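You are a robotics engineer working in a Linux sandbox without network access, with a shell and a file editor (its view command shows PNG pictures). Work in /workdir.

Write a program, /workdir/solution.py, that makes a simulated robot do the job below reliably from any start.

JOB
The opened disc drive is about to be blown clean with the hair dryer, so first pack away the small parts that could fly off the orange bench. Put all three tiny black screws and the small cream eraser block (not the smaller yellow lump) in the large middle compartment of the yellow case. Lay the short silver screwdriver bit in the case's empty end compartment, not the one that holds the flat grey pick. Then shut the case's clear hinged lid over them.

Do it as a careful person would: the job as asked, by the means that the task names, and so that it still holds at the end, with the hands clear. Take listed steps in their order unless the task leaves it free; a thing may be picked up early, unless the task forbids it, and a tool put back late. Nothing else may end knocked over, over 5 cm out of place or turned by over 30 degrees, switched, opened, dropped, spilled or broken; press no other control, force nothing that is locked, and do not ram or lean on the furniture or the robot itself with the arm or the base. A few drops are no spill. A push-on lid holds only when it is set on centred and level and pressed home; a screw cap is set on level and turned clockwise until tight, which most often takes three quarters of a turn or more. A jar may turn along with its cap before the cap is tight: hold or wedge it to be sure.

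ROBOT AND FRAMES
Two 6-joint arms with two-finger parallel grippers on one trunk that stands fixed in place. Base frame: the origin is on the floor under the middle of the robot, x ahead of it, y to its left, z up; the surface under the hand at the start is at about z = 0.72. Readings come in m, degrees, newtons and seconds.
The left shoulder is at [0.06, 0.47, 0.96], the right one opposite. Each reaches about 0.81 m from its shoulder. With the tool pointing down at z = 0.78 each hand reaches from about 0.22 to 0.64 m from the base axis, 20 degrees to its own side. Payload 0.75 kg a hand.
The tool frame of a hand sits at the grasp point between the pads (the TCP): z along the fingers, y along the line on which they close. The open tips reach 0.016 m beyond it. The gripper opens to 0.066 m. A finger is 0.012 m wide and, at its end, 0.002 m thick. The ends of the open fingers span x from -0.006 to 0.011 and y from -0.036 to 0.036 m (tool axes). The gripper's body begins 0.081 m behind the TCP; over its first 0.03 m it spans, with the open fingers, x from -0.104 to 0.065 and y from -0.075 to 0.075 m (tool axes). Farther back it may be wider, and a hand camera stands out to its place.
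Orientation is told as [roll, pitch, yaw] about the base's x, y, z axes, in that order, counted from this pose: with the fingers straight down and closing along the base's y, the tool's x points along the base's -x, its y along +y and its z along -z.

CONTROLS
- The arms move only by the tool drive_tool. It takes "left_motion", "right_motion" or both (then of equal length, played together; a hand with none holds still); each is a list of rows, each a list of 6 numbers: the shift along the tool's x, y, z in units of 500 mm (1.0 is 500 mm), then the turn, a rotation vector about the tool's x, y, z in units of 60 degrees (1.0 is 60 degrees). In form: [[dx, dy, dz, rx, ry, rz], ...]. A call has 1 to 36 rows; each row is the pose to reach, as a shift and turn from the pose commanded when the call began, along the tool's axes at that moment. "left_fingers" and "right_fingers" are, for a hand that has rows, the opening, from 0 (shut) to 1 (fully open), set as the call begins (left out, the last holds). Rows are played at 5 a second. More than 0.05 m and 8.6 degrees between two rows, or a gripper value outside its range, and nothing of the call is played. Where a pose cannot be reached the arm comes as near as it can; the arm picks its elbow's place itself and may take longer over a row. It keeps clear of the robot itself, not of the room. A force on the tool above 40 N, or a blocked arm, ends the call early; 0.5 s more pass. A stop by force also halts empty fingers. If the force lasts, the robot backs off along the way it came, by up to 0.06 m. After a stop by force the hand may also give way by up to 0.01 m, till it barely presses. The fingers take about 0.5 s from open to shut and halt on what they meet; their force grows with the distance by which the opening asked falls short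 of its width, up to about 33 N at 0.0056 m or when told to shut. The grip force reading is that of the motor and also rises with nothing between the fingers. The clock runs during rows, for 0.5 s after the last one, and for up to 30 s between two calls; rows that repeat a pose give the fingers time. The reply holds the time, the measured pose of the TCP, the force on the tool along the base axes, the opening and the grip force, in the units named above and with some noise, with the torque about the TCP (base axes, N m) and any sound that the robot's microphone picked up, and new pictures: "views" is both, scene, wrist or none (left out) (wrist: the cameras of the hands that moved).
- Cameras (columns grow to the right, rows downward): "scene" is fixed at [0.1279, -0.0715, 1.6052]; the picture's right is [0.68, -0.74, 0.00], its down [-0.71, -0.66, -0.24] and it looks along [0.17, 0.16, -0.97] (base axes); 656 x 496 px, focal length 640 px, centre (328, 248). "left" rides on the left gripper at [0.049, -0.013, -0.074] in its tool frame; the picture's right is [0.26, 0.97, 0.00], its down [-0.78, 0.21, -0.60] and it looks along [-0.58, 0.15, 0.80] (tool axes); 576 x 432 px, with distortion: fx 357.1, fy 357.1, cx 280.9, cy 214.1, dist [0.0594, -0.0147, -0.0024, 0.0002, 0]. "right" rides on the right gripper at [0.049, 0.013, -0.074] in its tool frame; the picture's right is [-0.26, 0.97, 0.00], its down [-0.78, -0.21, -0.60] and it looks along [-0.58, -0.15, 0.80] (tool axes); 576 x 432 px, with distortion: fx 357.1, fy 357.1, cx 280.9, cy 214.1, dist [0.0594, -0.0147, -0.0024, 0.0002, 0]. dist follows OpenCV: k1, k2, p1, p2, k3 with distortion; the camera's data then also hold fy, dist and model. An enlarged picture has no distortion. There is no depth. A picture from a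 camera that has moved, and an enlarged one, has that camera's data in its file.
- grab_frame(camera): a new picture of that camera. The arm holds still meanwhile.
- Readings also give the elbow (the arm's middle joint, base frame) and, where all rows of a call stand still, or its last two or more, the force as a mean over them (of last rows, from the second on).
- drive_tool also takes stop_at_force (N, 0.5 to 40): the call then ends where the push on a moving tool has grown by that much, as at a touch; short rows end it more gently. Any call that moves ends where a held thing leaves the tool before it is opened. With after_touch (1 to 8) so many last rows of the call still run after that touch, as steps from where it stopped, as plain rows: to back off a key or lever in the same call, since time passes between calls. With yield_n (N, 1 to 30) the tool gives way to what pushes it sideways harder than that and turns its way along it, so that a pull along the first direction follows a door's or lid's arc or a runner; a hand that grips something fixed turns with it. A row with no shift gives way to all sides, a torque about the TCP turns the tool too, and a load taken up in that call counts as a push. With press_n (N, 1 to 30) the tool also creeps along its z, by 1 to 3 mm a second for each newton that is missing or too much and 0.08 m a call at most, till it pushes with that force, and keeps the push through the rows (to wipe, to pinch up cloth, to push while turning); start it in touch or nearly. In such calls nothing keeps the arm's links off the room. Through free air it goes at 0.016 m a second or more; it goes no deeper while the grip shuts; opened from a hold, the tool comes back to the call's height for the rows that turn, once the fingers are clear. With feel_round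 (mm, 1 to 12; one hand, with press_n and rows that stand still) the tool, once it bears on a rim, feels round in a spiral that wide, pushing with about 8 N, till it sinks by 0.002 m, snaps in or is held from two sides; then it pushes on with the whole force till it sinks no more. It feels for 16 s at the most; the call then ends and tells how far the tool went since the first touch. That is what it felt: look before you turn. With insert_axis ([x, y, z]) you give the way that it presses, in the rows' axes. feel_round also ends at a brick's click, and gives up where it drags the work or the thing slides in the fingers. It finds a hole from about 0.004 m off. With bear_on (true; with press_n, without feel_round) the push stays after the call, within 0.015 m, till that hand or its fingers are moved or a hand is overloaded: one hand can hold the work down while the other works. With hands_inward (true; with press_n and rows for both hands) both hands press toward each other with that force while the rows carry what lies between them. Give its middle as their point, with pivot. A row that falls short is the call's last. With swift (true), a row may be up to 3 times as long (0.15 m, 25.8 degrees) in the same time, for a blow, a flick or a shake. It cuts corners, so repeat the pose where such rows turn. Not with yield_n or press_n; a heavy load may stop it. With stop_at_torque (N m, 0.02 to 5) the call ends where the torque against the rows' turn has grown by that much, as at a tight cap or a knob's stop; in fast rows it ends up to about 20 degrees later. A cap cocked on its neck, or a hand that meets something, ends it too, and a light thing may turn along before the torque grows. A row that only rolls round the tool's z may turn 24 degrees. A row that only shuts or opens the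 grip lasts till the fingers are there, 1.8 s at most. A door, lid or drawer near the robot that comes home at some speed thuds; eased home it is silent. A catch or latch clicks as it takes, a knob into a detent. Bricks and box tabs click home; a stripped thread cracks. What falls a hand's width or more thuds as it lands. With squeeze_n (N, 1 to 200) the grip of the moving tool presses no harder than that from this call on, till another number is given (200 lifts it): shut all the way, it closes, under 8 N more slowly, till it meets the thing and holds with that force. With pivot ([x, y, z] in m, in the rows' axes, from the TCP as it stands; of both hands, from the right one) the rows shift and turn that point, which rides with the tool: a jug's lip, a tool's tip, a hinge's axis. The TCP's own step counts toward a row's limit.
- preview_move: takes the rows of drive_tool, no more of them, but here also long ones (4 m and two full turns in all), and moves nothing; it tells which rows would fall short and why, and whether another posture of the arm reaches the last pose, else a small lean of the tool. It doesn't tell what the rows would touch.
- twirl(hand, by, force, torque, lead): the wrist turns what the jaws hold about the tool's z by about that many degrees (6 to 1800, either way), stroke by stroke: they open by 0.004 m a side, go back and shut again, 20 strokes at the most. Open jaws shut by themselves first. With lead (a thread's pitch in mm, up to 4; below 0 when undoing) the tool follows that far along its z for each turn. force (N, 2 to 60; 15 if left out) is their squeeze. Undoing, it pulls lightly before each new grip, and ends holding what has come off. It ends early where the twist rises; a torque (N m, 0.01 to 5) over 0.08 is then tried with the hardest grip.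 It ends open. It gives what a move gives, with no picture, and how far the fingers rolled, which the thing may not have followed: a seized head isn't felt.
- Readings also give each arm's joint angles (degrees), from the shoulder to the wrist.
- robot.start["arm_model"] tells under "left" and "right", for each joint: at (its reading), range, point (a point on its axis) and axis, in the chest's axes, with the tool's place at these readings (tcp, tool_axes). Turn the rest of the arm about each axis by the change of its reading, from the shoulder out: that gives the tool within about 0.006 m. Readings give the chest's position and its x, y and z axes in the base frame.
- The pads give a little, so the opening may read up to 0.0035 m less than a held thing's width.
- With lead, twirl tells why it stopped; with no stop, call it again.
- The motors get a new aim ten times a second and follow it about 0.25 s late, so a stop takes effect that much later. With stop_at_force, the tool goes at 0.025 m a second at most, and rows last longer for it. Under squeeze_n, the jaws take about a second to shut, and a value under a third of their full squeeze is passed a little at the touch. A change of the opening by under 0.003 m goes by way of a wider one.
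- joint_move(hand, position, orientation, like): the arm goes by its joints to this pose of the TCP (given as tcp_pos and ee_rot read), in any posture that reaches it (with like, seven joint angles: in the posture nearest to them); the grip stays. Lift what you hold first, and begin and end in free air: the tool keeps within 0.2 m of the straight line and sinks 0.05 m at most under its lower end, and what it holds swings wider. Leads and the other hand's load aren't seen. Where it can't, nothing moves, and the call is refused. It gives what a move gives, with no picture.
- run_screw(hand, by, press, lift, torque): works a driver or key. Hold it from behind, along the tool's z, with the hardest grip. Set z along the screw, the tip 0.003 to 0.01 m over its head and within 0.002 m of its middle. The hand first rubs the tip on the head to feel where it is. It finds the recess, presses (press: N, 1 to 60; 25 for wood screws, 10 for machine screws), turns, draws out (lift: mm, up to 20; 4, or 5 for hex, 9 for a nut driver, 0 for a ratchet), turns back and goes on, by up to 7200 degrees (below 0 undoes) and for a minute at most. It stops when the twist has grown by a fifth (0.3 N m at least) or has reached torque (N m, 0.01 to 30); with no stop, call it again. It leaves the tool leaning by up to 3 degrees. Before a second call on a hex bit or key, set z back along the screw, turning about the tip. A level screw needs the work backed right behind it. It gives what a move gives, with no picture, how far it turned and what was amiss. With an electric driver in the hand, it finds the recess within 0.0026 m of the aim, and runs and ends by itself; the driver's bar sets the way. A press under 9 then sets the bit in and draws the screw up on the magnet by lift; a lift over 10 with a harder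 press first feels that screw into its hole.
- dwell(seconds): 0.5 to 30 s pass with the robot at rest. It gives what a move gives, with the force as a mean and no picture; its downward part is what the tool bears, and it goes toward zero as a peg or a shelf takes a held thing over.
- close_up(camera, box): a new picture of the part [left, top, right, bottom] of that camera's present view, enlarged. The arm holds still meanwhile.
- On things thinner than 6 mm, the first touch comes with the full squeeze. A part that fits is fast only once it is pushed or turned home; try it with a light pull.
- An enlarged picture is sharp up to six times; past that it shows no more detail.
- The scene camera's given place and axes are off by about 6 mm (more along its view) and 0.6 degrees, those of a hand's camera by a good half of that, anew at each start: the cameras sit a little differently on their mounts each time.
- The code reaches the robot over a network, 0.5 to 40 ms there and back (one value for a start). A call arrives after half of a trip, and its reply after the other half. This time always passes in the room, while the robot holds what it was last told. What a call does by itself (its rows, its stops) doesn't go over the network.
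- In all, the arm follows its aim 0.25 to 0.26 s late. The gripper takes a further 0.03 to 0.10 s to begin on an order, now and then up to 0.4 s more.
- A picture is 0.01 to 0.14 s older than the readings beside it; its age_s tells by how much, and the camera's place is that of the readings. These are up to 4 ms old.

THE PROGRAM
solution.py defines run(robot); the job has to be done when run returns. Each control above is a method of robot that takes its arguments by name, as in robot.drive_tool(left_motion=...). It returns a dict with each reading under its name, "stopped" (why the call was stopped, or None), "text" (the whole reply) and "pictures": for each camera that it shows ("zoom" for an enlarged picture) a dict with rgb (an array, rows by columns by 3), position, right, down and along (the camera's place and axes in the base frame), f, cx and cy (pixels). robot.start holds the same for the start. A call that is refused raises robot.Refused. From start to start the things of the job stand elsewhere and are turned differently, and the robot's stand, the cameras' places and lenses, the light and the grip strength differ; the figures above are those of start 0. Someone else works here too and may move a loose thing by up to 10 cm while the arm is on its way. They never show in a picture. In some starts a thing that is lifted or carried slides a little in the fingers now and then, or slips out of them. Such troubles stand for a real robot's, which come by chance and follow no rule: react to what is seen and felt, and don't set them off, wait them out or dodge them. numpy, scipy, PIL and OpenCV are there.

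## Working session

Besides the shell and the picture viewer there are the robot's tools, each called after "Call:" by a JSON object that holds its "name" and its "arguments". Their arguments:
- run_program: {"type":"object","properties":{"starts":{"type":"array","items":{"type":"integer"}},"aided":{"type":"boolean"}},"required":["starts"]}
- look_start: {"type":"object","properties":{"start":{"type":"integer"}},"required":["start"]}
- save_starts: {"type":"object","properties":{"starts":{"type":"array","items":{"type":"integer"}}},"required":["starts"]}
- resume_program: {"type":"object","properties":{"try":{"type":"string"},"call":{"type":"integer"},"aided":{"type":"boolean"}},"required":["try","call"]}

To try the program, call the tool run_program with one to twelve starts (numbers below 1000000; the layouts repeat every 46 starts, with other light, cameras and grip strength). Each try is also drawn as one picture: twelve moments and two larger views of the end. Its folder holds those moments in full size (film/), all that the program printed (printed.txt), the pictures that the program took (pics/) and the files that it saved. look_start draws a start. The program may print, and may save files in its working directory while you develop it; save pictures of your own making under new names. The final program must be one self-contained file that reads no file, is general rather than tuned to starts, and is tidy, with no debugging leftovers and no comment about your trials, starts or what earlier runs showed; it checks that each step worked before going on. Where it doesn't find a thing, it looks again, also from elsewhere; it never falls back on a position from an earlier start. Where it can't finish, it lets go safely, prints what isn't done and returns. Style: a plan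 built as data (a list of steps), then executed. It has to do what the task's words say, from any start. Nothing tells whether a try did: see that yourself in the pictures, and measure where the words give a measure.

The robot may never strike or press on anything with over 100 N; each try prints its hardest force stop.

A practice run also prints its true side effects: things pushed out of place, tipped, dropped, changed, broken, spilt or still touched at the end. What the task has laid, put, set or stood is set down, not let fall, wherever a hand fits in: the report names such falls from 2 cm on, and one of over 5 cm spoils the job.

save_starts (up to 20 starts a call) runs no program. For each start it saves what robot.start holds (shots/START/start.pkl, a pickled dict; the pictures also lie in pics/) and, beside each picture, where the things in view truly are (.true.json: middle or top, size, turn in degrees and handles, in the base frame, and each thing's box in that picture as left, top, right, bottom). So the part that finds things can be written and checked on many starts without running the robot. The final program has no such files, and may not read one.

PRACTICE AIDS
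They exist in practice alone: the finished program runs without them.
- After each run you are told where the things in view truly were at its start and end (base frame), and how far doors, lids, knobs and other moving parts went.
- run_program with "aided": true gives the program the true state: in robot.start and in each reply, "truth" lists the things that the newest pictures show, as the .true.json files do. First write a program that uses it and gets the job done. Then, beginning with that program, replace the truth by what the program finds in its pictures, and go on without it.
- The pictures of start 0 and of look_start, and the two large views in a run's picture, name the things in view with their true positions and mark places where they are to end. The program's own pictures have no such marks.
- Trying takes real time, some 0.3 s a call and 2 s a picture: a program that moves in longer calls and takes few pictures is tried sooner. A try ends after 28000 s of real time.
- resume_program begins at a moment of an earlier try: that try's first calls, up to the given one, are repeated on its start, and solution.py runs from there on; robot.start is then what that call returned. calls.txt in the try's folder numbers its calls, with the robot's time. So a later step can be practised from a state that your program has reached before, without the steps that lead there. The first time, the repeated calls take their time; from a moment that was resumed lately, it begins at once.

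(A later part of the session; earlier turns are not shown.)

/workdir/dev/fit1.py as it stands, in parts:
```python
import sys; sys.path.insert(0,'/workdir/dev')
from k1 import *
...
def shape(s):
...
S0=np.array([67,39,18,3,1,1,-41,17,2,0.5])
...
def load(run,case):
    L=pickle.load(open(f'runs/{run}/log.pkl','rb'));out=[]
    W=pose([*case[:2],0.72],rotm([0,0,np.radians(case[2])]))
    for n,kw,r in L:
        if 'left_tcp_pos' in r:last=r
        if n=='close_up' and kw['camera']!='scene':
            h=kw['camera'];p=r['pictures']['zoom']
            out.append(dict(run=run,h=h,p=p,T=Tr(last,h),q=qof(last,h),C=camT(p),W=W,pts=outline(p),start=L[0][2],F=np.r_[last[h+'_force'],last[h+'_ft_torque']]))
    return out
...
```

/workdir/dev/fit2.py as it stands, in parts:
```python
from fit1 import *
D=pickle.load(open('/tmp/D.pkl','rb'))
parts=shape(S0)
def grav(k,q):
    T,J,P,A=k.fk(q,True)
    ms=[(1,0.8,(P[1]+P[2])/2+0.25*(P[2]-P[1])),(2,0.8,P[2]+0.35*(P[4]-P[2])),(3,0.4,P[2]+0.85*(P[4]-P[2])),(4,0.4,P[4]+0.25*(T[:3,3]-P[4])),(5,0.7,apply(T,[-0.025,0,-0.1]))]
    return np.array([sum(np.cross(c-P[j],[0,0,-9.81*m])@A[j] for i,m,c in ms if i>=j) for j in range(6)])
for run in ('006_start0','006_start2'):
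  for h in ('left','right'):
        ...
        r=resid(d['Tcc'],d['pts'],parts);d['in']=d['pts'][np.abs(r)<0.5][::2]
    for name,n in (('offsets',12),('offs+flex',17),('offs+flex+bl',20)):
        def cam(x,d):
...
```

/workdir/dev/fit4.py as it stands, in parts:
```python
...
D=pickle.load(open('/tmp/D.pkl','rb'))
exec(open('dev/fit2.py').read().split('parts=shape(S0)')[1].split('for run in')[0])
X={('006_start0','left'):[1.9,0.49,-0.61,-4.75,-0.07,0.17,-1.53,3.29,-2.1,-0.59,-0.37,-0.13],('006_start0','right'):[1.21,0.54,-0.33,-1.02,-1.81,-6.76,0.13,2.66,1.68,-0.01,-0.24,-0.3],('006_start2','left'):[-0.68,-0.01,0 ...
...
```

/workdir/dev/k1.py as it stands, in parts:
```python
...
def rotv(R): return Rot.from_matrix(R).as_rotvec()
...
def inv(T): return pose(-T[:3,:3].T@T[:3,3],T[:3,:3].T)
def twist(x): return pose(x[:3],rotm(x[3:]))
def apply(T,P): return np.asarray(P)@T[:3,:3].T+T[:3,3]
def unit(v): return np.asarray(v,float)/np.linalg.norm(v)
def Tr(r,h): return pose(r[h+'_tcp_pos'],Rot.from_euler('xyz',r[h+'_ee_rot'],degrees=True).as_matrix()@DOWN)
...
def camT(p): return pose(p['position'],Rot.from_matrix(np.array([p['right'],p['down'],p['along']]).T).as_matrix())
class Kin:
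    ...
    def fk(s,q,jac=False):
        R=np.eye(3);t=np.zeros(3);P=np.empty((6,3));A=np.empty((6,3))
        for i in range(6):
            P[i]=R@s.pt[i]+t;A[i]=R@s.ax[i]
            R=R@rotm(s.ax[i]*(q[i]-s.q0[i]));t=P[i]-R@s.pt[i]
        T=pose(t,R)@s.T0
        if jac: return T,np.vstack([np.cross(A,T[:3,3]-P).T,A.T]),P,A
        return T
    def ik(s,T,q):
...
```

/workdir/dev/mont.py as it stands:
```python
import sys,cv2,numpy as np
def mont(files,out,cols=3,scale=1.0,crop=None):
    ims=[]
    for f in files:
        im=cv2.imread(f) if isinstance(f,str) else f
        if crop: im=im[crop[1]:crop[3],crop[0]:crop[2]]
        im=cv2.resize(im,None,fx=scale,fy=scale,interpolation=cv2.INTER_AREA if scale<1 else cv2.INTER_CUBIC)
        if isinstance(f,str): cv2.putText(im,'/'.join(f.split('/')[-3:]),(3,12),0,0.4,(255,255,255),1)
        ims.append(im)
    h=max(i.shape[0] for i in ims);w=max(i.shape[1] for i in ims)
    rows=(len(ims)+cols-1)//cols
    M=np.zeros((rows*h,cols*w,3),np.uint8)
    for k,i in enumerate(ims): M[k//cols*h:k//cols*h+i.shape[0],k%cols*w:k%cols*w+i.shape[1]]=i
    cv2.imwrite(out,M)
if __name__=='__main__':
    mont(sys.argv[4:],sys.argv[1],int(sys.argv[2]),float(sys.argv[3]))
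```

View /workdir/view/a.png

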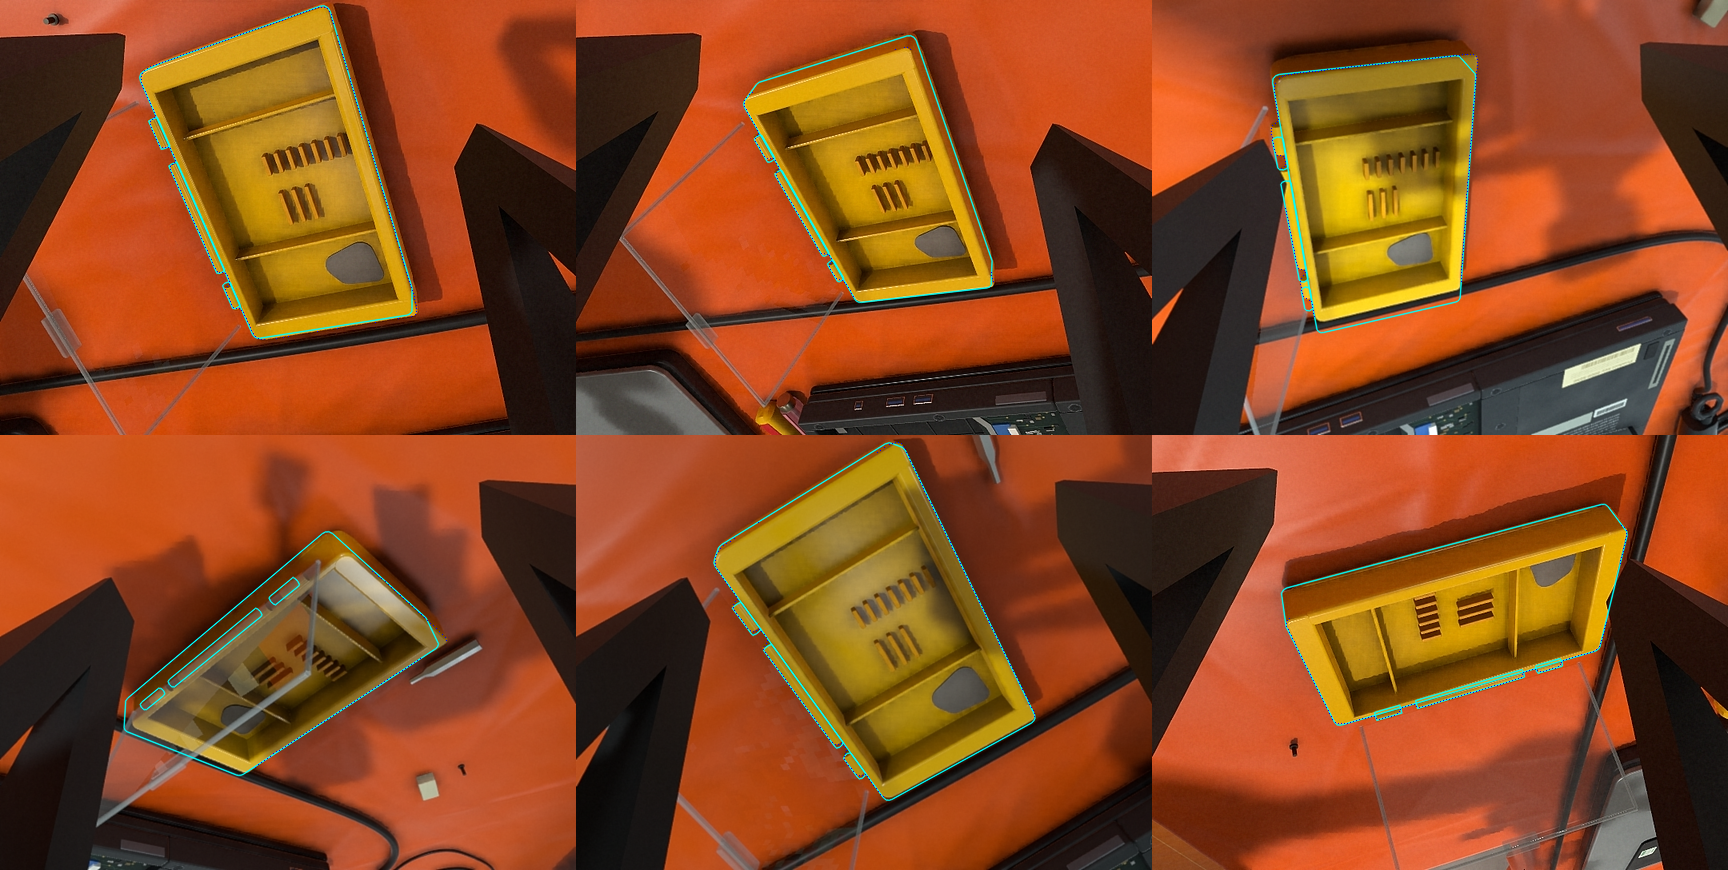

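```bash
cd /workdir; cat >> dev/fit4.py <<'E'
pickle.dump(D,open('/tmp/D2.pkl','wb'))
u,v=np.meshgrid(np.arange(-75,75,0.125),np.arange(48,-48,-0.125))
P=np.stack([u,v,np.full_like(u,18)],-1)/1000;acc=[]
for d in [D[i] for i in (0,2,3,4,5,6,7,9,10,21)]+D[28:42]:
    p=d['p'];X=apply(d['Tcc'],P)
    acc.append(cv2.remap(p['rgb'][...,::-1],(X[...,0]/X[...,2]*p['f']+p['cx']).astype('f4'),(X[...,1]/X[...,2]*p['f']+p['cy']).astype('f4'),cv2.INTER_CUBIC))
im=np.median(acc,0).astype('u1')
from scipy.signal import find_peaks
G=np.log(im[...,1]+10.)
for nm,prof,ax in (('u',G[(np.abs(v[:,0]+20)<8)].mean(0),u[0]),('v',G[:,np.abs(u[0]-31)<2.5].mean(1),v[:,0]),('v',G[:,np.abs(u[0]+24)<2.5].mean(1),v[:,0])):
    g=ndi.gaussian_filter1d(prof,2,order=1)*8
    print(nm,[(float(ax[i]),round(float(g[i]),2)) for i in find_peaks(np.abs(g),0.05)[0]])
for a in range(-70,71,10): cv2.putText(im,'|%d'%a,(int((a+75)*8)-2,12),0,0.45,(255,255,255));cv2.putText(im,'-- %d'%a,(0,int((48-a)*8)+4),0,0.45,(255,255,255))
cv2.imwrite('view/a.png',im)
E
python3 dev/fit4.py | tail -3
cat > dev/fit5.py <<'E'
from fit1 import *
def corners(p,M,g,K,dist):
    im=cv2.GaussianBlur(p['rgb'].astype('f4'),(0,0),0.7);c=im[...,0]-im[...,2];out=[]
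    pr=lambda P:cv2.projectPoints(apply(inv(M),np.array(P,float)),np.zeros(3),np.zeros(3),K,dist)[0][:,0]
    tips=pr([[0.0085,-g/2,0.016],[0.0085,g/2,0.016]]);e=unit(tips[1]-tips[0]);n=np.array([e[1],-e[0]])
    for t,s in zip(tips,(1,-1)):
        w=int(0.09*p['f']);x0,y0=np.maximum(t.astype(int)-w,0);win=c[y0:y0+2*w,x0:x0+2*w]
        if np.percentile(win[:w//3],3)<90: return None
        m=win<(np.median(win[:w//3])+15)/2
        lab,k=ndi.label(m)
        if k==0: return None
        ys,xs=np.nonzero(lab==1+np.bincount(lab.ravel())[1:].argmax());P=np.c_[xs+x0,ys+y0].astype(float)
        sc=P@(n+s*e)/1.414;out.append(P[sc>sc.max()-0.5].mean(0)+0.7*(n+s*e)/1.414)
    x=cv2.undistortPoints(np.array(out)[:,None],K,dist)[:,0];d=np.c_[x,[1,1]]@M[:3,:3].T
    d/=np.linalg.norm(d[:,[0,2]],axis=1)[:,None]
    return d
R=[]
for s in range(52):
    st=pickle.load(open(f'shots/{s}/start.pkl','rb'))
    for h in ('left','right'):
        p=st['pictures'][h];M=inv(Tr(st,h))@camT(p);g=st[h+'_finger_gap']
        d=corners(p,M,g,np.array([[p['f'],0,p['cx']],[0,p['fy'],p['cy']],[0,0,1]]),p['dist'])
        if s<4:print(h,M[:3,3]*1000,p['f'],p['cx'],p['cy'],p['dist'])
        if d is None: continue
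        P=M[:3,3]+d*g/(d[1,1]-d[0,1]);R.append(np.r_[h=='left',P.mean(0)*1000,(P[1]-P[0])[[0,2]]*1000])
R=np.array(R)
for l in (1,0): print((R[:,0]==l).sum(),np.median(R[R[:,0]==l],0),np.mean(R[R[:,0]==l],0),np.std(R[R[:,0]==l],0))
L=pickle.load(open('runs/007_start2/log.pkl','rb'))
pri={'left':np.r_[np.array([-2.76,-1.97,-8.51])/1000,np.radians([-0.06,0.1,0.12])],'right':np.r_[np.array([-1.73,1.88,4.13])/1000,np.radians([0.27,-0.07,-0.07])]}
for n,kw,r in L[:24]:
    if 'left_tcp_pos' in r:last=r
    if n=='close_up':
        h=kw['camera'];g=last[h+'_finger_gap'];p=r['pictures']['zoom'];M=inv(Tr(last,h))@camT(p)@twist(pri[h])
        if g<0.015:continue
        d=corners(p,M,g,np.array([[p['f'],0,p['cx']],[0,p['f'],p['cy']],[0,0,1]]),np.zeros(5))
        if d is not None: print(h,g,'%.4f'%(d[1,1]-d[0,1]),(M[:3,3]+d*g/(d[1,1]-d[0,1])).ravel()*1000,kw['box'],p['f'],p['cx'],p['cy'])
E
python3 dev/fit5.py
```

```text
u [(-68.875, 0.06), (-66.75, 0.61), (-57.125, -0.5), (-55.125, -0.17), (-50.875, 0.1), (-50.125, 0.07), (-48.625, 0.07), (-43.125, 0.06), (-40.375, 0.05), (-39.5, -0.05), (-38.75, -0.05), (-35.75, 0.21), (-34.875, -0.11), (-33.875, -0.11), (-31.875, -0.1), (-29.125, 0.1), (16.75, -0.06), (21.625, 0.15), (22.5, 0.13), (23.375, 0.06), (24.25, -0.15), (25.5, -0.07), (29.375, 0.05), (53.25, 0.07), (55.0, 0.11), (57.0, 0.51), (66.625, -1.02), (68.75, -0.09), (69.875, 0.1), (71.75, -0.12), (73.875, -0.13), (74.625, -0.09)]
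v [(47.5, -0.08), (44.875, 0.33), (42.5, 0.06), (40.625, 0.12), (39.0, 0.39), (32.875, -0.37), (31.625, -0.08), (30.875, -0.07), (29.375, -0.07), (-18.75, -0.26), (-20.75, -0.08), (-23.25, -0.06), (-24.25, -0.06), (-29.375, 0.09), (-32.625, 0.05), (-34.875, 0.44), (-38.5, -0.78)]
v [(47.25, -0.12), (46.5, 0.12), (45.375, 0.2), (44.75, 0.28), (40.75, 0.16), (39.125, 0.47), (37.625, 0.14), (32.75, -0.2), (31.5, -0.07), (30.5, -0.09), (27.125, 0.17), (26.0, -0.05), (25.25, -0.07), (24.125, 0.08), (21.875, 0.12), (19.875, -0.05), (18.875, 0.06), (16.75, 0.07), (-16.625, -0.07), (-19.0, -0.18), (-21.125, -0.12), (-24.75, -0.06), (-29.375, 0.1), (-33.5, 0.07), (-34.875, 0.45), (-38.25, -0.44), (-39.25, 0.28), (-40.75, 0.14), (-42.875, -0.68)]
left [ 48.72 -12.61 -73.81] 357.1 280.9 214.1 [ 0.06 -0.01 -0.    0.    0.  ]
right [ 48.51  12.24 -73.37] 357.1 280.9 214.1 [ 0.06 -0.01 -0.    0.    0.  ]
left [ 48.98 -12.81 -74.05] 357.1 280.9 214.1 [ 0.06 -0.01 -0.    0.    0.  ]
right [ 48.19  13.17 -73.56] 357.1 280.9 214.1 [ 0.06 -0.01 -0.    0.    0.  ]
left [ 48.6  -12.21 -73.58] 357.1 280.9 214.1 [ 0.06 -0.01 -0.    0.    0.  ]
right [ 48.04  12.86 -73.5 ] 357.1 280.9 214.1 [ 0.06 -0.01 -0.    0.    0.  ]
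left [ 48.84 -12.64 -73.97] 357.1 280.9 214.1 [ 0.06 -0.01 -0.    0.    0.  ]
right [ 47.88  13.33 -73.49] 357.1 280.9 214.1 [ 0.06 -0.01 -0.    0.    0.  ]
20 [ 1.    8.11  0.38 16.06 -0.19 -0.08] [ 1.    7.39 -0.24 18.95  0.16  0.08] [ 0.    5.42  2.77 10.58  3.23  1.43]
12 [ 0.    9.39  0.54 16.91  0.45  0.19] [ 0.    8.42  0.6  19.01  0.45  0.18] [0.   4.56 2.63 9.28 3.63 1.61]
left 0.066 0.6210 [  9.19 -32.77  16.84   8.88  33.23  16.7 ] [140, 27, 440, 252] 692.6 270.9 358.9
left 0.0399 0.3767 [  9.14 -19.81  16.41   8.82  20.09  16.25] [140, 27, 440, 252] 692.6 270.9 358.9
left 0.0201 0.1874 [ 8.57 -9.63 17.51  8.35 10.47 17.41] [230, 95, 350, 185] 1718.5 244.3 571.4
right 0.066 0.6872 [  6.37 -33.23  16.57   7.07  32.77  16.87] [122, 27, 422, 252] 692.6 304.8 358.9
right 0.0399 0.4174 [  6.65 -20.34  16.34   7.13  19.56  16.55] [122, 27, 422, 252] 692.6 304.8 358.9
right 0.0201 0.2073 [  6.15 -10.27  17.68   6.47   9.83  17.81] [212, 95, 332, 185] 1718.5 330.7 571.4
```

View /workdir/view/a.png

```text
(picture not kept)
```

```bash
cd /workdir
python3 -c "
import cv2;im=cv2.imread('runs/005_start1/film.png');print(im.shape);h=im.shape[0];cv2.imwrite('view/a.png',im[int(h*0.55):])"; ls runs/005_start1/film
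```

```text
(1000, 1280, 3)
00_0s.png
01_0s.png
02_0s.png
03_6s.png
04_6s.png
05_6s.png
06_6s.png
07_6s.png
08_6s.png
09_6s.png
10_6s.png
11_6s.png
```

View /workdir/view/a.png

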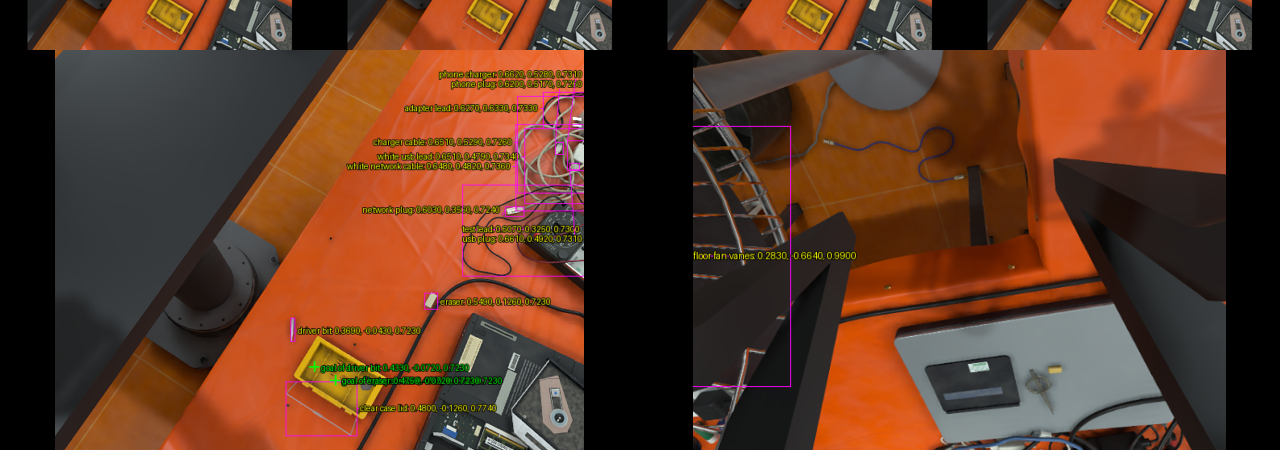

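```bash
cd /workdir; mkdir -p parts
python3 -c "
import pickle
print({tuple(sorted(pickle.load(open(f'shots/{s}/start.pkl','rb'))['pictures']['scene'])) for s in range(52)})"
cat > parts/10_base.py <<'E'
"""Pack the screws, the eraser and the bit into the yellow case and shut its lid.

The scene camera maps the bench. Each arm calibrates its joints and its camera
on the rim of the case, and every grasp and release is then aimed with the hand
camera. The steps of the job are listed in PLAN at the end of the file.
"""
import itertools
from dataclasses import dataclass

import cv2
import numpy as np
from scipy import ndimage
from scipy.optimize import least_squares
from scipy.spatial.transform import Rotation

MM = 0.001
DEG = np.pi / 180
BENCH_Z = 0.72
UP = np.array([0.0, 0.0, 1.0])


class Trouble(Exception):
    """A step did not work."""


# ---------------------------------------------------------------- geometry

def pose(position=(0, 0, 0), rotation=np.eye(3)):
    position = np.asarray(position, float)
    frames = np.zeros(np.broadcast_shapes(position.shape[:-1], rotation.shape[:-2]) + (4, 4))
    frames[..., :3, :3], frames[..., :3, 3], frames[..., 3, 3] = rotation, position, 1
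    return frames


def turn(axis, angle):
    """Rotation matrices about the x (0), y (1) or z (2) axis."""
    a, b = (axis + 1) % 3, (axis + 2) % 3
    matrix = np.zeros(np.shape(angle) + (3, 3))
    matrix[..., axis, axis] = 1
    matrix[..., a, a] = matrix[..., b, b] = np.cos(angle)
    matrix[..., b, a], matrix[..., a, b] = np.sin(angle), -np.sin(angle)
    return matrix


def nudge(six):
    """The pose made of a shift and a rotation vector."""
    return pose(six[:3], cv2.Rodrigues(np.asarray(six[3:], float))[0])


def invert(frame):
    return np.linalg.inv(frame)


def carry(frame, points):
    """Points given in a frame, in the frame's parent."""
    return np.asarray(points) @ frame[:3, :3].T + frame[:3, 3]


def shifted(frame, shift):
    return pose(frame[..., :3, 3] + shift, frame[..., :3, :3])


def on_bench(xy, yaw=0.0):
    return pose([xy[0], xy[1], BENCH_Z], turn(2, yaw))


def yaw_of(frame):
    return np.arctan2(frame[1, 0], frame[0, 0])


def norm(vectors):
    return np.linalg.norm(vectors, axis=-1)


def unit(vectors):
    return vectors / norm(vectors)[..., None]


def wrap(angle, period=2 * np.pi):
    return (angle + period / 2) % period - period / 2


def plane_grid(half_x, half_y, step, z):
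    """Points of a level plane; columns run along x and rows along y."""
    x, y = np.meshgrid(*(np.arange(-round(h / step), round(h / step) + 1) * step for h in (half_x, half_y)))
    return np.stack([x, y, np.full_like(x, z)], axis=-1)


# ---------------------------------------------------------------- the hand's shape (tool frame)

FULL_GAP = 66 * MM
TIP = np.array([3, 0, 16]) * MM
TIP_CORNER = np.array([8, 0, 16.3]) * MM
# Sections of a finger in mm: z, least x, greatest x, inner and outer face beyond half the gap.
FINGER_SECTIONS = np.array([[16, -2.5, 8.5, 0, 1.5], [-20, -16, 18, 3, 19], [-35, -22, 24, 5, 25],
                            [-48, -27, 32, 6, 28], [-78, -18, 24, 7, 28]]) * MM
# Corners of the rail, the hand camera, the camera bracket and the wrist.
HAND_BLOCKS = np.array([[[-20, -75, -105], [24, 75, -79]], [[24, -26, -97], [65, 26, -73]],
                        [[-112, -25, -140], [-35, 25, -98]], [[-36, -36, -220], [36, 36, -105]]]) * MM


def finger_points(gap, side):
    heights = TIP[2] - np.array([0, 3, 6, 9, 12, 15, 18, 23, 29, 36, 43, 51, 58, 64, 72, 80, 88]) * MM
    low, high, inner, outer = (np.interp(-heights, -FINGER_SECTIONS[:, 0], FINGER_SECTIONS[:, k])
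                               for k in range(1, 5))
    return np.vstack([np.c_[x, side * (gap / 2 + y), heights] for x in (low, high) for y in (inner, outer)])


def block_points(corners, spacing):
    """Points along the edges of a box."""
    axes = [np.linspace(a, b, 2 + int((b - a) / spacing)) for a, b in zip(*corners)]
    points = np.array(list(itertools.product(*axes)))
    return points[((points == corners[0]) | (points == corners[1])).sum(axis=1) >= 2]


BODY_POINTS = np.vstack([block_points(block, 18 * MM) for block in HAND_BLOCKS])


def tip_of(frames):
    return frames[..., :3, :3] @ TIP + frames[..., :3, 3]


def pose_for_tip(tip, rotation):
    return pose(tip - rotation @ TIP, rotation)


# ---------------------------------------------------------------- pictures

def camera_of(picture):
    axes = np.array([picture["right"], picture["down"], picture["along"]]).T
    return pose(picture["position"], Rotation.from_matrix(axes).as_matrix())


class View:
    """A picture without distortion and the place of its camera."""

    def __init__(self, picture, camera):
        self.rgb = np.asarray(picture["rgb"], np.float32)
        self.focal, self.centre = picture["f"], np.array([picture["cx"], picture["cy"]])
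        self.camera = camera
        self.clear = np.ones(self.rgb.shape[:2], np.uint8)

    def project(self, points):
        local = carry(invert(self.camera), points)
        return local[..., :2] / np.maximum(local[..., 2:], MM) * self.focal + self.centre

    def rays(self, pixels):
        """Directions of pixels in the camera's own frame."""
        flat = (np.asarray(pixels, float) - self.centre) / self.focal
        return np.concatenate([flat, np.ones_like(flat[..., :1])], axis=-1)

    def ground(self, pixels, z):
        return hit_level(self.camera, self.rays(pixels), z)

    def pixel_size(self, point):
        return carry(invert(self.camera), point)[2] / self.focal

    def sample(self, points):
        """Colours at a grid of points, and which of the points are in clear view."""
        pixels = np.clip(self.project(points), -99, 9999).astype(np.float32)
        return (cv2.remap(self.rgb, pixels, None, cv2.INTER_LINEAR, borderMode=cv2.BORDER_REPLICATE),
                cv2.remap(self.clear, pixels, None, cv2.INTER_NEAREST) > 0)

    def hide_fingers(self, tool, gap):
        for side in (1, -1):
            sections = finger_points(gap, side).reshape(4, -1, 3)
            for k in range(sections.shape[1] - 1):
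                pixels = self.project(carry(tool, sections[:, k:k + 2].reshape(-1, 3)))
                cv2.fillConvexPoly(self.clear, cv2.convexHull(pixels.astype(np.int32)), 0)


def hit_level(camera, rays, z):
    """Where rays of a camera meet the level plane at height z."""
    directions = rays @ camera[:3, :3].T
    return camera[:3, 3] + directions * (z - camera[2, 3]) / np.minimum(directions[..., 2:], -1e-3)


def zoom_box(view, points, least=0):
    """The part of a whole view that holds the points, in the view's own proportions."""
    size = np.array(view.rgb.shape[1::-1])
    pixels = np.clip(view.project(points), 0, size)
    low, high = pixels.min(axis=0), pixels.max(axis=0)
    span = size * np.clip(((high - low) / size).max(), max(least, 1 / 6), 1)
    corner = np.clip((low + high - span) / 2, 0, size - span)
    return [int(v) for v in np.r_[corner, corner + span]]


def channels(rgb, blur):
    return cv2.split(cv2.GaussianBlur(rgb, (0, 0), blur))


def is_yellow(red, green, blue):
    return (green - blue > 0.52 * (red - blue)) & (red - blue > 0.5 * red) & (red > 60) & (green < 1.1 * red)


E
cat > parts/20_case.py <<'E'
# ---------------------------------------------------------------- the case
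# Its frame lies on the bench under its middle: x runs from the empty end to the
# end with the pick, and y from the hinge to the front.

RIM = 18 * MM
FLOOR = 3 * MM
CASE_CORNERS = np.array(list(itertools.product((-67, 67), (-43, 39), (0, 18)))) * MM
# Edges of the rim in mm: the axis across the edge, its place on that axis, the
# side on which the bright rim lies, and its extent.
RIM_EDGES = [(0, -66.7, 1, -34, 35), (0, -57.1, -1, -32, 30), (0, 57.1, 1, -32, 30), (0, 66.7, -1, -34, 35),
             (1, 39.0, -1, -62, 62), (1, 32.9, 1, -54, 54), (1, -34.9, -1, -54, 54),
             (1, -38.5, 1, -63, -52), (1, -38.5, 1, 50, 62)]


def rim_pieces():
    """Short pieces of the rim's edges: middles, directions toward the bright side, half extents."""
    pieces = []
    for axis, place, side, start, end in RIM_EDGES:
        across, along = np.eye(3)[axis], np.eye(3)[1 - axis]
        cuts = np.linspace(start, end, round((end - start) / 10) + 1)
        pieces += [((across * place + along * (a + b) / 2) * MM + UP * RIM, across * side, along * (b - a) / 2 * MM)
                   for a, b in zip(cuts, cuts[1:])]
    return [np.array(column) for column in zip(*pieces)]


RIM_MIDDLES, RIM_NORMALS, RIM_SPANS = rim_pieces()


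def brightness(rgb):
    return np.log(rgb[..., 1] + 12)


def search_rim(view, case, reach, turns, scales):
    """Coarse search round a guess: rays of the rim's pieces where its pattern matches best."""
    half = reach + 90 * MM
    rgb, clear = view.sample(carry(case, plane_grid(half, half, MM, RIM)))
    level = cv2.GaussianBlur(brightness(rgb), (0, 0), 1.2)
    usable = ndimage.binary_erosion(clear, iterations=3)
    slope_y, slope_x = (slope * usable for slope in np.gradient(level))
    middle, span = round(half / MM), round(reach / MM)
    best_score, best = -np.inf, None
    for angle in turns:
        rotation = turn(2, angle)
        slopes = [np.tanh(8 * (slope_x * rotation[0, k] + slope_y * rotation[1, k])) for k in (0, 1)]
        for scale in scales:
            middles = (RIM_MIDDLES * [scale, scale, 1]) @ rotation.T
            score = np.zeros((2 * span + 1, 2 * span + 1))
            for (column, row), normal in zip(np.rint(middles[:, :2] / MM).astype(int) + middle, RIM_NORMALS):
                axis = int(normal[1] != 0)
                score += normal[axis] * slopes[axis][row - span:row + span + 1, column - span:column + span + 1]
            if score.max() > best_score:
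                row, column = np.unravel_index(score.argmax(), score.shape)
                best_score, best = score.max(), middles + np.array([column - span, row - span, 0]) * MM
    return np.arange(len(best)), view.rays(view.project(carry(case, best)))


def trace_rim(view, case, gate):
    """Fine search: the rim's pieces that show within the gate of their expected places, and their rays."""
    offsets = np.arange(-gate - 1.5 * MM, gate + 1.5 * MM, 0.1 * MM)
    points = (RIM_MIDDLES[:, None, None] + RIM_SPANS[:, None, None] * np.linspace(-1, 1, 9)[:, None, None]
              + RIM_NORMALS[:, None, None] * offsets[:, None])
    rgb, clear = view.sample(carry(case, points.reshape(-1, len(offsets), 3)))
    slopes = ndimage.gaussian_filter1d(brightness(rgb), 3, axis=1, order=1).reshape(points.shape[:3]) * 10
    slopes = np.median(slopes, axis=1)
    peaks = (slopes == ndimage.maximum_filter1d(slopes, 7, axis=1)) & (np.abs(offsets) <= gate)
    scores = np.minimum(slopes, 0.3) * peaks * np.exp(-0.7 * (offsets / gate) ** 2)
    pieces = np.flatnonzero((scores.max(axis=1) > 0.06) & clear.reshape(len(points), -1).all(axis=1))
    found = RIM_MIDDLES + RIM_NORMALS * offsets[scores.argmax(axis=1), None]
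    return pieces, view.rays(view.project(carry(case, found[pieces])))


def rim_misses(camera, case, pieces, rays):
    """By how many mm the rays pass their pieces of the rim."""
    hits = hit_level(invert(case) @ camera, rays, RIM)
    return ((hits - RIM_MIDDLES[pieces]) * RIM_NORMALS[pieces]).sum(axis=1) / MM


def robust_fit(misses, start, spread, scale):
    """Parameters that make the misses small and stay within about their spread of zero."""
    def residuals(x):
        raw = misses(x * spread) / scale
        return np.r_[raw / (1 + raw ** 2 / 2) ** 0.4, x]
    return least_squares(residuals, start / spread, method="lm", max_nfev=30 * len(start)).x * spread


def fit_case(view, guess, spread, reach, turns, scales=(1.0,)):
    """The case's pose near a guess, and the pieces of the rim that bear it out."""
    change = np.zeros(6)
    seen = search_rim(view, guess, reach, turns, scales)
    for scale, gate in ((1.0, 2.5 * MM), (0.6, 1.5 * MM), (0.35, MM), (0.3, MM)):
        change = robust_fit(lambda x: rim_misses(view.camera, guess @ nudge(x), *seen), change, spread, scale)
        seen = trace_rim(view, guess @ nudge(change), gate)
    case = guess @ nudge(change)
    return case, seen[0][np.abs(rim_misses(view.camera, case, *seen)) < 0.6]


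def spot_case(view):
    """Rough pose of the case from its colour and size; it may be half a turn off."""
    grid = plane_grid(0.3, 0.45, 2 * MM, BENCH_Z + RIM) + [0.45, 0, 0]
    rgb, clear = view.sample(grid)
    mask = (is_yellow(*channels(rgb, 0.6)) & clear).astype(np.uint8)
    mask = cv2.morphologyEx(mask, cv2.MORPH_CLOSE, np.ones((5, 5), np.uint8))
    found = []
    for outline in cv2.findContours(mask, cv2.RETR_EXTERNAL, cv2.CHAIN_APPROX_NONE)[0]:
        centre, length, width, yaw = bounding_rectangle(grid[outline[:, 0, 1], outline[:, 0, 0]])
        misfit = abs(length - 134 * MM) + abs(width - 82 * MM)
        if misfit < 35 * MM:
            found.append((misfit, on_bench(centre, yaw)))
    return min(found, key=lambda entry: entry[0])[1] if found else None


def bounding_rectangle(points):
    """Middle, length, width and direction of the smallest rectangle round points seen from above."""
    centre, sides, angle = cv2.minAreaRect((points[:, :2] / MM).astype(np.float32))
    return np.array(centre) * MM, max(sides) * MM, min(sides) * MM, (angle + 90 * (sides[0] < sides[1])) * DEG


E
cat > dev/build.sh <<'E'
cd /workdir; cat parts/*.py > src.py
if [ "$1" = final ]; then cp src.py solution.py; else cat src.py dev/wrap.py $1 > solution.py; fi
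E
cat parts/*.py > src.py
cat > dev/t_cal.py <<'E'
import sys,pickle,time; sys.path[:0]=['/workdir','/workdir/dev']
import k1
from src import *
np.set_printoptions(precision=2,suppress=True,linewidth=200)
D=pickle.load(open('/tmp/D.pkl','rb'))
exec(open('dev/fit2.py').read().split('parts=shape(S0)')[1].split('for run in')[0].replace('apply','carry'))
for run in ('006_start0','006_start2'):
  L=pickle.load(open(f'runs/{run}/log.pkl','rb'))
  p=L[2][2]['pictures']['scene'];g=spot_case(View(p,camera_of(p)));p=L[3][2]['pictures']['zoom']
  for fl in (0,np.pi):
    c,n=fit_case(View(p,camera_of(p)),g@pose(rotation=turn(2,fl)),np.r_[[20*MM]*3,0.6*DEG,0.6*DEG,5*DEG],10*MM,np.arange(-4,5,2)*DEG);print(c[:3,3]*1000,np.degrees(k1.rotv(c[:3,:3])),len(n),len(RIM_MIDDLES))
  for h in ('left','right'):
    ds=[d for d in D if d['run']==run and d['h']==h];k=k1.Kin(ds[0]['start'],h);t=time.time()
    for d in ds:
        d['q']=k.ik(d['T'],d['q']);d['g']=grav(k,d['q']);v=View(d['p'],d['C']);v.hide_fingers(d['T'],0.066)
        c,n=fit_case(v,d['W'],np.r_[[30*MM]*3,[6*DEG]*3],45*MM,np.arange(-14,15,2)*DEG,(0.91,0.94,0.97,1,1.03,1.06,1.09));d['n']=len(n);d['seen']=trace_rim(v,c,MM)
    print(run,h,[d['n'] for d in ds],(time.time()-t)/14)
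    ds=[d for d in ds if d['n']>30]
    for name,n in (('offsets',12),('offs+flex',17),('offs+flex+bl',20)):
        def cam(x,d):
            dq=x[:6].copy()
            if n>12:dq[1:]+=x[12:17]*d['g'][1:]/[6,3,0.3,0.5,0.1]
            if n>17:dq[3:]+=x[17:20]*np.tanh(d['g'][3:]/[0.1,0.1,0.03])
            return k.fk(d['q']+dq)@invert(d['T'])@d['C']@nudge(x[6:12])
        sig=np.r_[0.04,0.01,0.01,[0.05]*3,[0.004]*3,[0.006]*3,[0.01]*8][:n]
        x=robust_fit(lambda x:np.concatenate([rim_misses(cam(x,d),d['W'],*d['seen']) for d in ds]),np.zeros(n),sig,1.0)
        print('  ',name,'dq',np.degrees(x[:6]),'mount',x[6:9]*1000,np.degrees(x[9:12]),np.degrees(x[12:]))
        print('    ',np.array([np.sqrt(np.mean(rim_misses(cam(x,d),d['W'],*d['seen'])**2)) for d in ds]))
E
time python3 dev/t_cal.py
```

```text
{('age_s', 'along', 'cx', 'cy', 'down', 'f', 'position', 'rgb', 'right')}
[378.63 -70.99 732.04] [-0.05  0.86 -0.29] 62 62
[379.53 -74.15 729.3 ] [  0.57  -0.17 179.8 ] 47 62
006_start0 left [61, 62, 56, 61, 56, 58, 58, 52, 54, 62, 48, 45, 53, 52] 0.16467939104352677
   offsets dq [ 1.9   0.4  -0.62 -4.77  0.05  0.08] mount [-2.5   5.81 -0.67] [-0.04 -0.13 -0.07] []
     [0.31 0.23 0.31 0.3  0.33 0.26 0.29 1.27 0.84 0.23 1.92 4.17 0.38 0.42]
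   offs+flex dq [ 1.89  0.09 -0.56 -4.71  0.17  0.02] mount [-2.42  4.52  1.51] [-0.1  -0.15 -0.09] [0.01 0.02 0.15 0.18 0.12]
     [0.27 0.25 0.34 0.26 0.3  0.2  0.26 1.27 0.9  0.25 1.93 3.98 0.35 0.42]
   offs+flex+bl dq [ 1.9   0.13 -0.32 -4.73  0.16  0.03] mount [-2.32  4.6   1.49] [-0.09 -0.18 -0.11] [-0.   -0.13  0.14  0.    0.14  0.    0.09 -0.04]
     [0.25 0.26 0.34 0.22 0.28 0.21 0.26 1.24 0.86 0.23 1.93 4.01 0.35 0.4 ]
006_start0 right [46, 28, 56, 60, 61, 60, 52, 57, 51, 53, 53, 60, 47, 51] 0.1366675751549857
   offsets dq [ 1.14  0.1  -0.07 -0.91 -1.91 -6.97] mount [-1.55  1.89  3.58] [-0.07  0.08 -0.08] []
     [2.36 0.29 0.31 0.51 0.3  0.46 0.72 0.62 0.71 0.87 0.59 0.4  0.43]
   offs+flex dq [ 1.15 -0.91  0.05 -0.92 -2.3  -6.82] mount [-1.01  0.86  4.8 ] [-0.11 -0.03 -0.13] [ 0.27  0.3   0.12 -0.02  0.25]
     [2.48 0.3  0.25 0.43 0.25 0.43 0.33 0.49 0.26 0.4  0.24 0.33 0.3 ]
   offs+flex+bl dq [ 1.19 -0.88 -0.06 -1.   -2.41 -6.72] mount [-0.89  1.15  4.46] [-0.08 -0.01 -0.12] [ 0.26  0.41 -0.09  0.26  0.09  0.11 -0.12  0.  ]
     [2.5  0.31 0.26 0.39 0.26 0.41 0.34 0.44 0.28 0.34 0.21 0.26 0.29]
[452.61  10.18 714.18] [ 0.81 -0.13 45.18] 62 62
[454.04   8.76 714.19] [   0.18    0.98 -134.79] 48 62
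006_start2 left [62, 60, 61, 51, 49, 56, 49, 59, 55, 62, 59, 60, 57, 57] 0.12333595752716064
   offsets dq [-0.67 -0.11  0.09  1.42  0.36 -1.12] mount [-3.02 -1.52 -7.64] [0.01 0.17 0.17] []
     [0.19 0.37 0.24 0.36 0.41 0.27 0.39 0.16 0.77 0.22 0.27 0.22 0.27 0.34]
   offs+flex dq [-0.68  0.05 -0.03  1.43  0.42 -1.13] mount [-3.01 -1.54 -7.71] [0.01 0.17 0.17] [-0.05  0.02 -0.01  0.    0.11]
     [0.2  0.25 0.25 0.37 0.4  0.32 0.38 0.17 0.75 0.23 0.29 0.23 0.26 0.33]
   offs+flex+bl dq [-0.68  0.04 -0.09  1.44  0.42 -1.14] mount [-2.99 -1.51 -7.75] [0.02 0.17 0.17] [-0.05  0.06 -0.01  0.07  0.11  0.01 -0.03 -0.  ]
     [0.19 0.24 0.26 0.37 0.39 0.3  0.38 0.17 0.75 0.23 0.29 0.23 0.26 0.33]
006_start2 right [49, 55, 53, 57, 55, 54, 61, 61, 55, 54, 48, 52, 45, 56] 0.11884852818080358
   offsets dq [ 0.44  0.22 -0.31 -2.54  1.2  -1.37] mount [-1.84  2.76  4.94] [0.41 0.02 0.  ] []
     [0.53 0.45 0.46 0.52 0.46 0.55 0.42 0.32 0.42 1.01 0.58 0.46 0.56 0.21]
   offs+flex dq [ 0.49  1.01 -0.14 -2.67  1.47 -1.39] mount [-1.92  2.35  4.49] [0.24 0.05 0.05] [-0.24 -0.37 -0.07  0.13  0.11]
     [0.43 0.49 0.49 0.45 0.43 0.36 0.27 0.29 0.47 0.54 0.43 0.37 0.55 0.27]
   offs+flex+bl dq [ 0.49  0.99 -0.12 -2.67  1.47 -1.4 ] mount [-1.95  2.3   4.53] [0.24 0.06 0.06] [-0.23 -0.38 -0.09  0.18 -0.3   0.02 -0.02  0.21]
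     [0.44 0.49 0.46 0.45 0.43 0.37 0.27 0.29 0.48 0.52 0.45 0.35 0.55 0.26]
real	0m15.119s
user	0m14.727s
sys	0m0.340s
```

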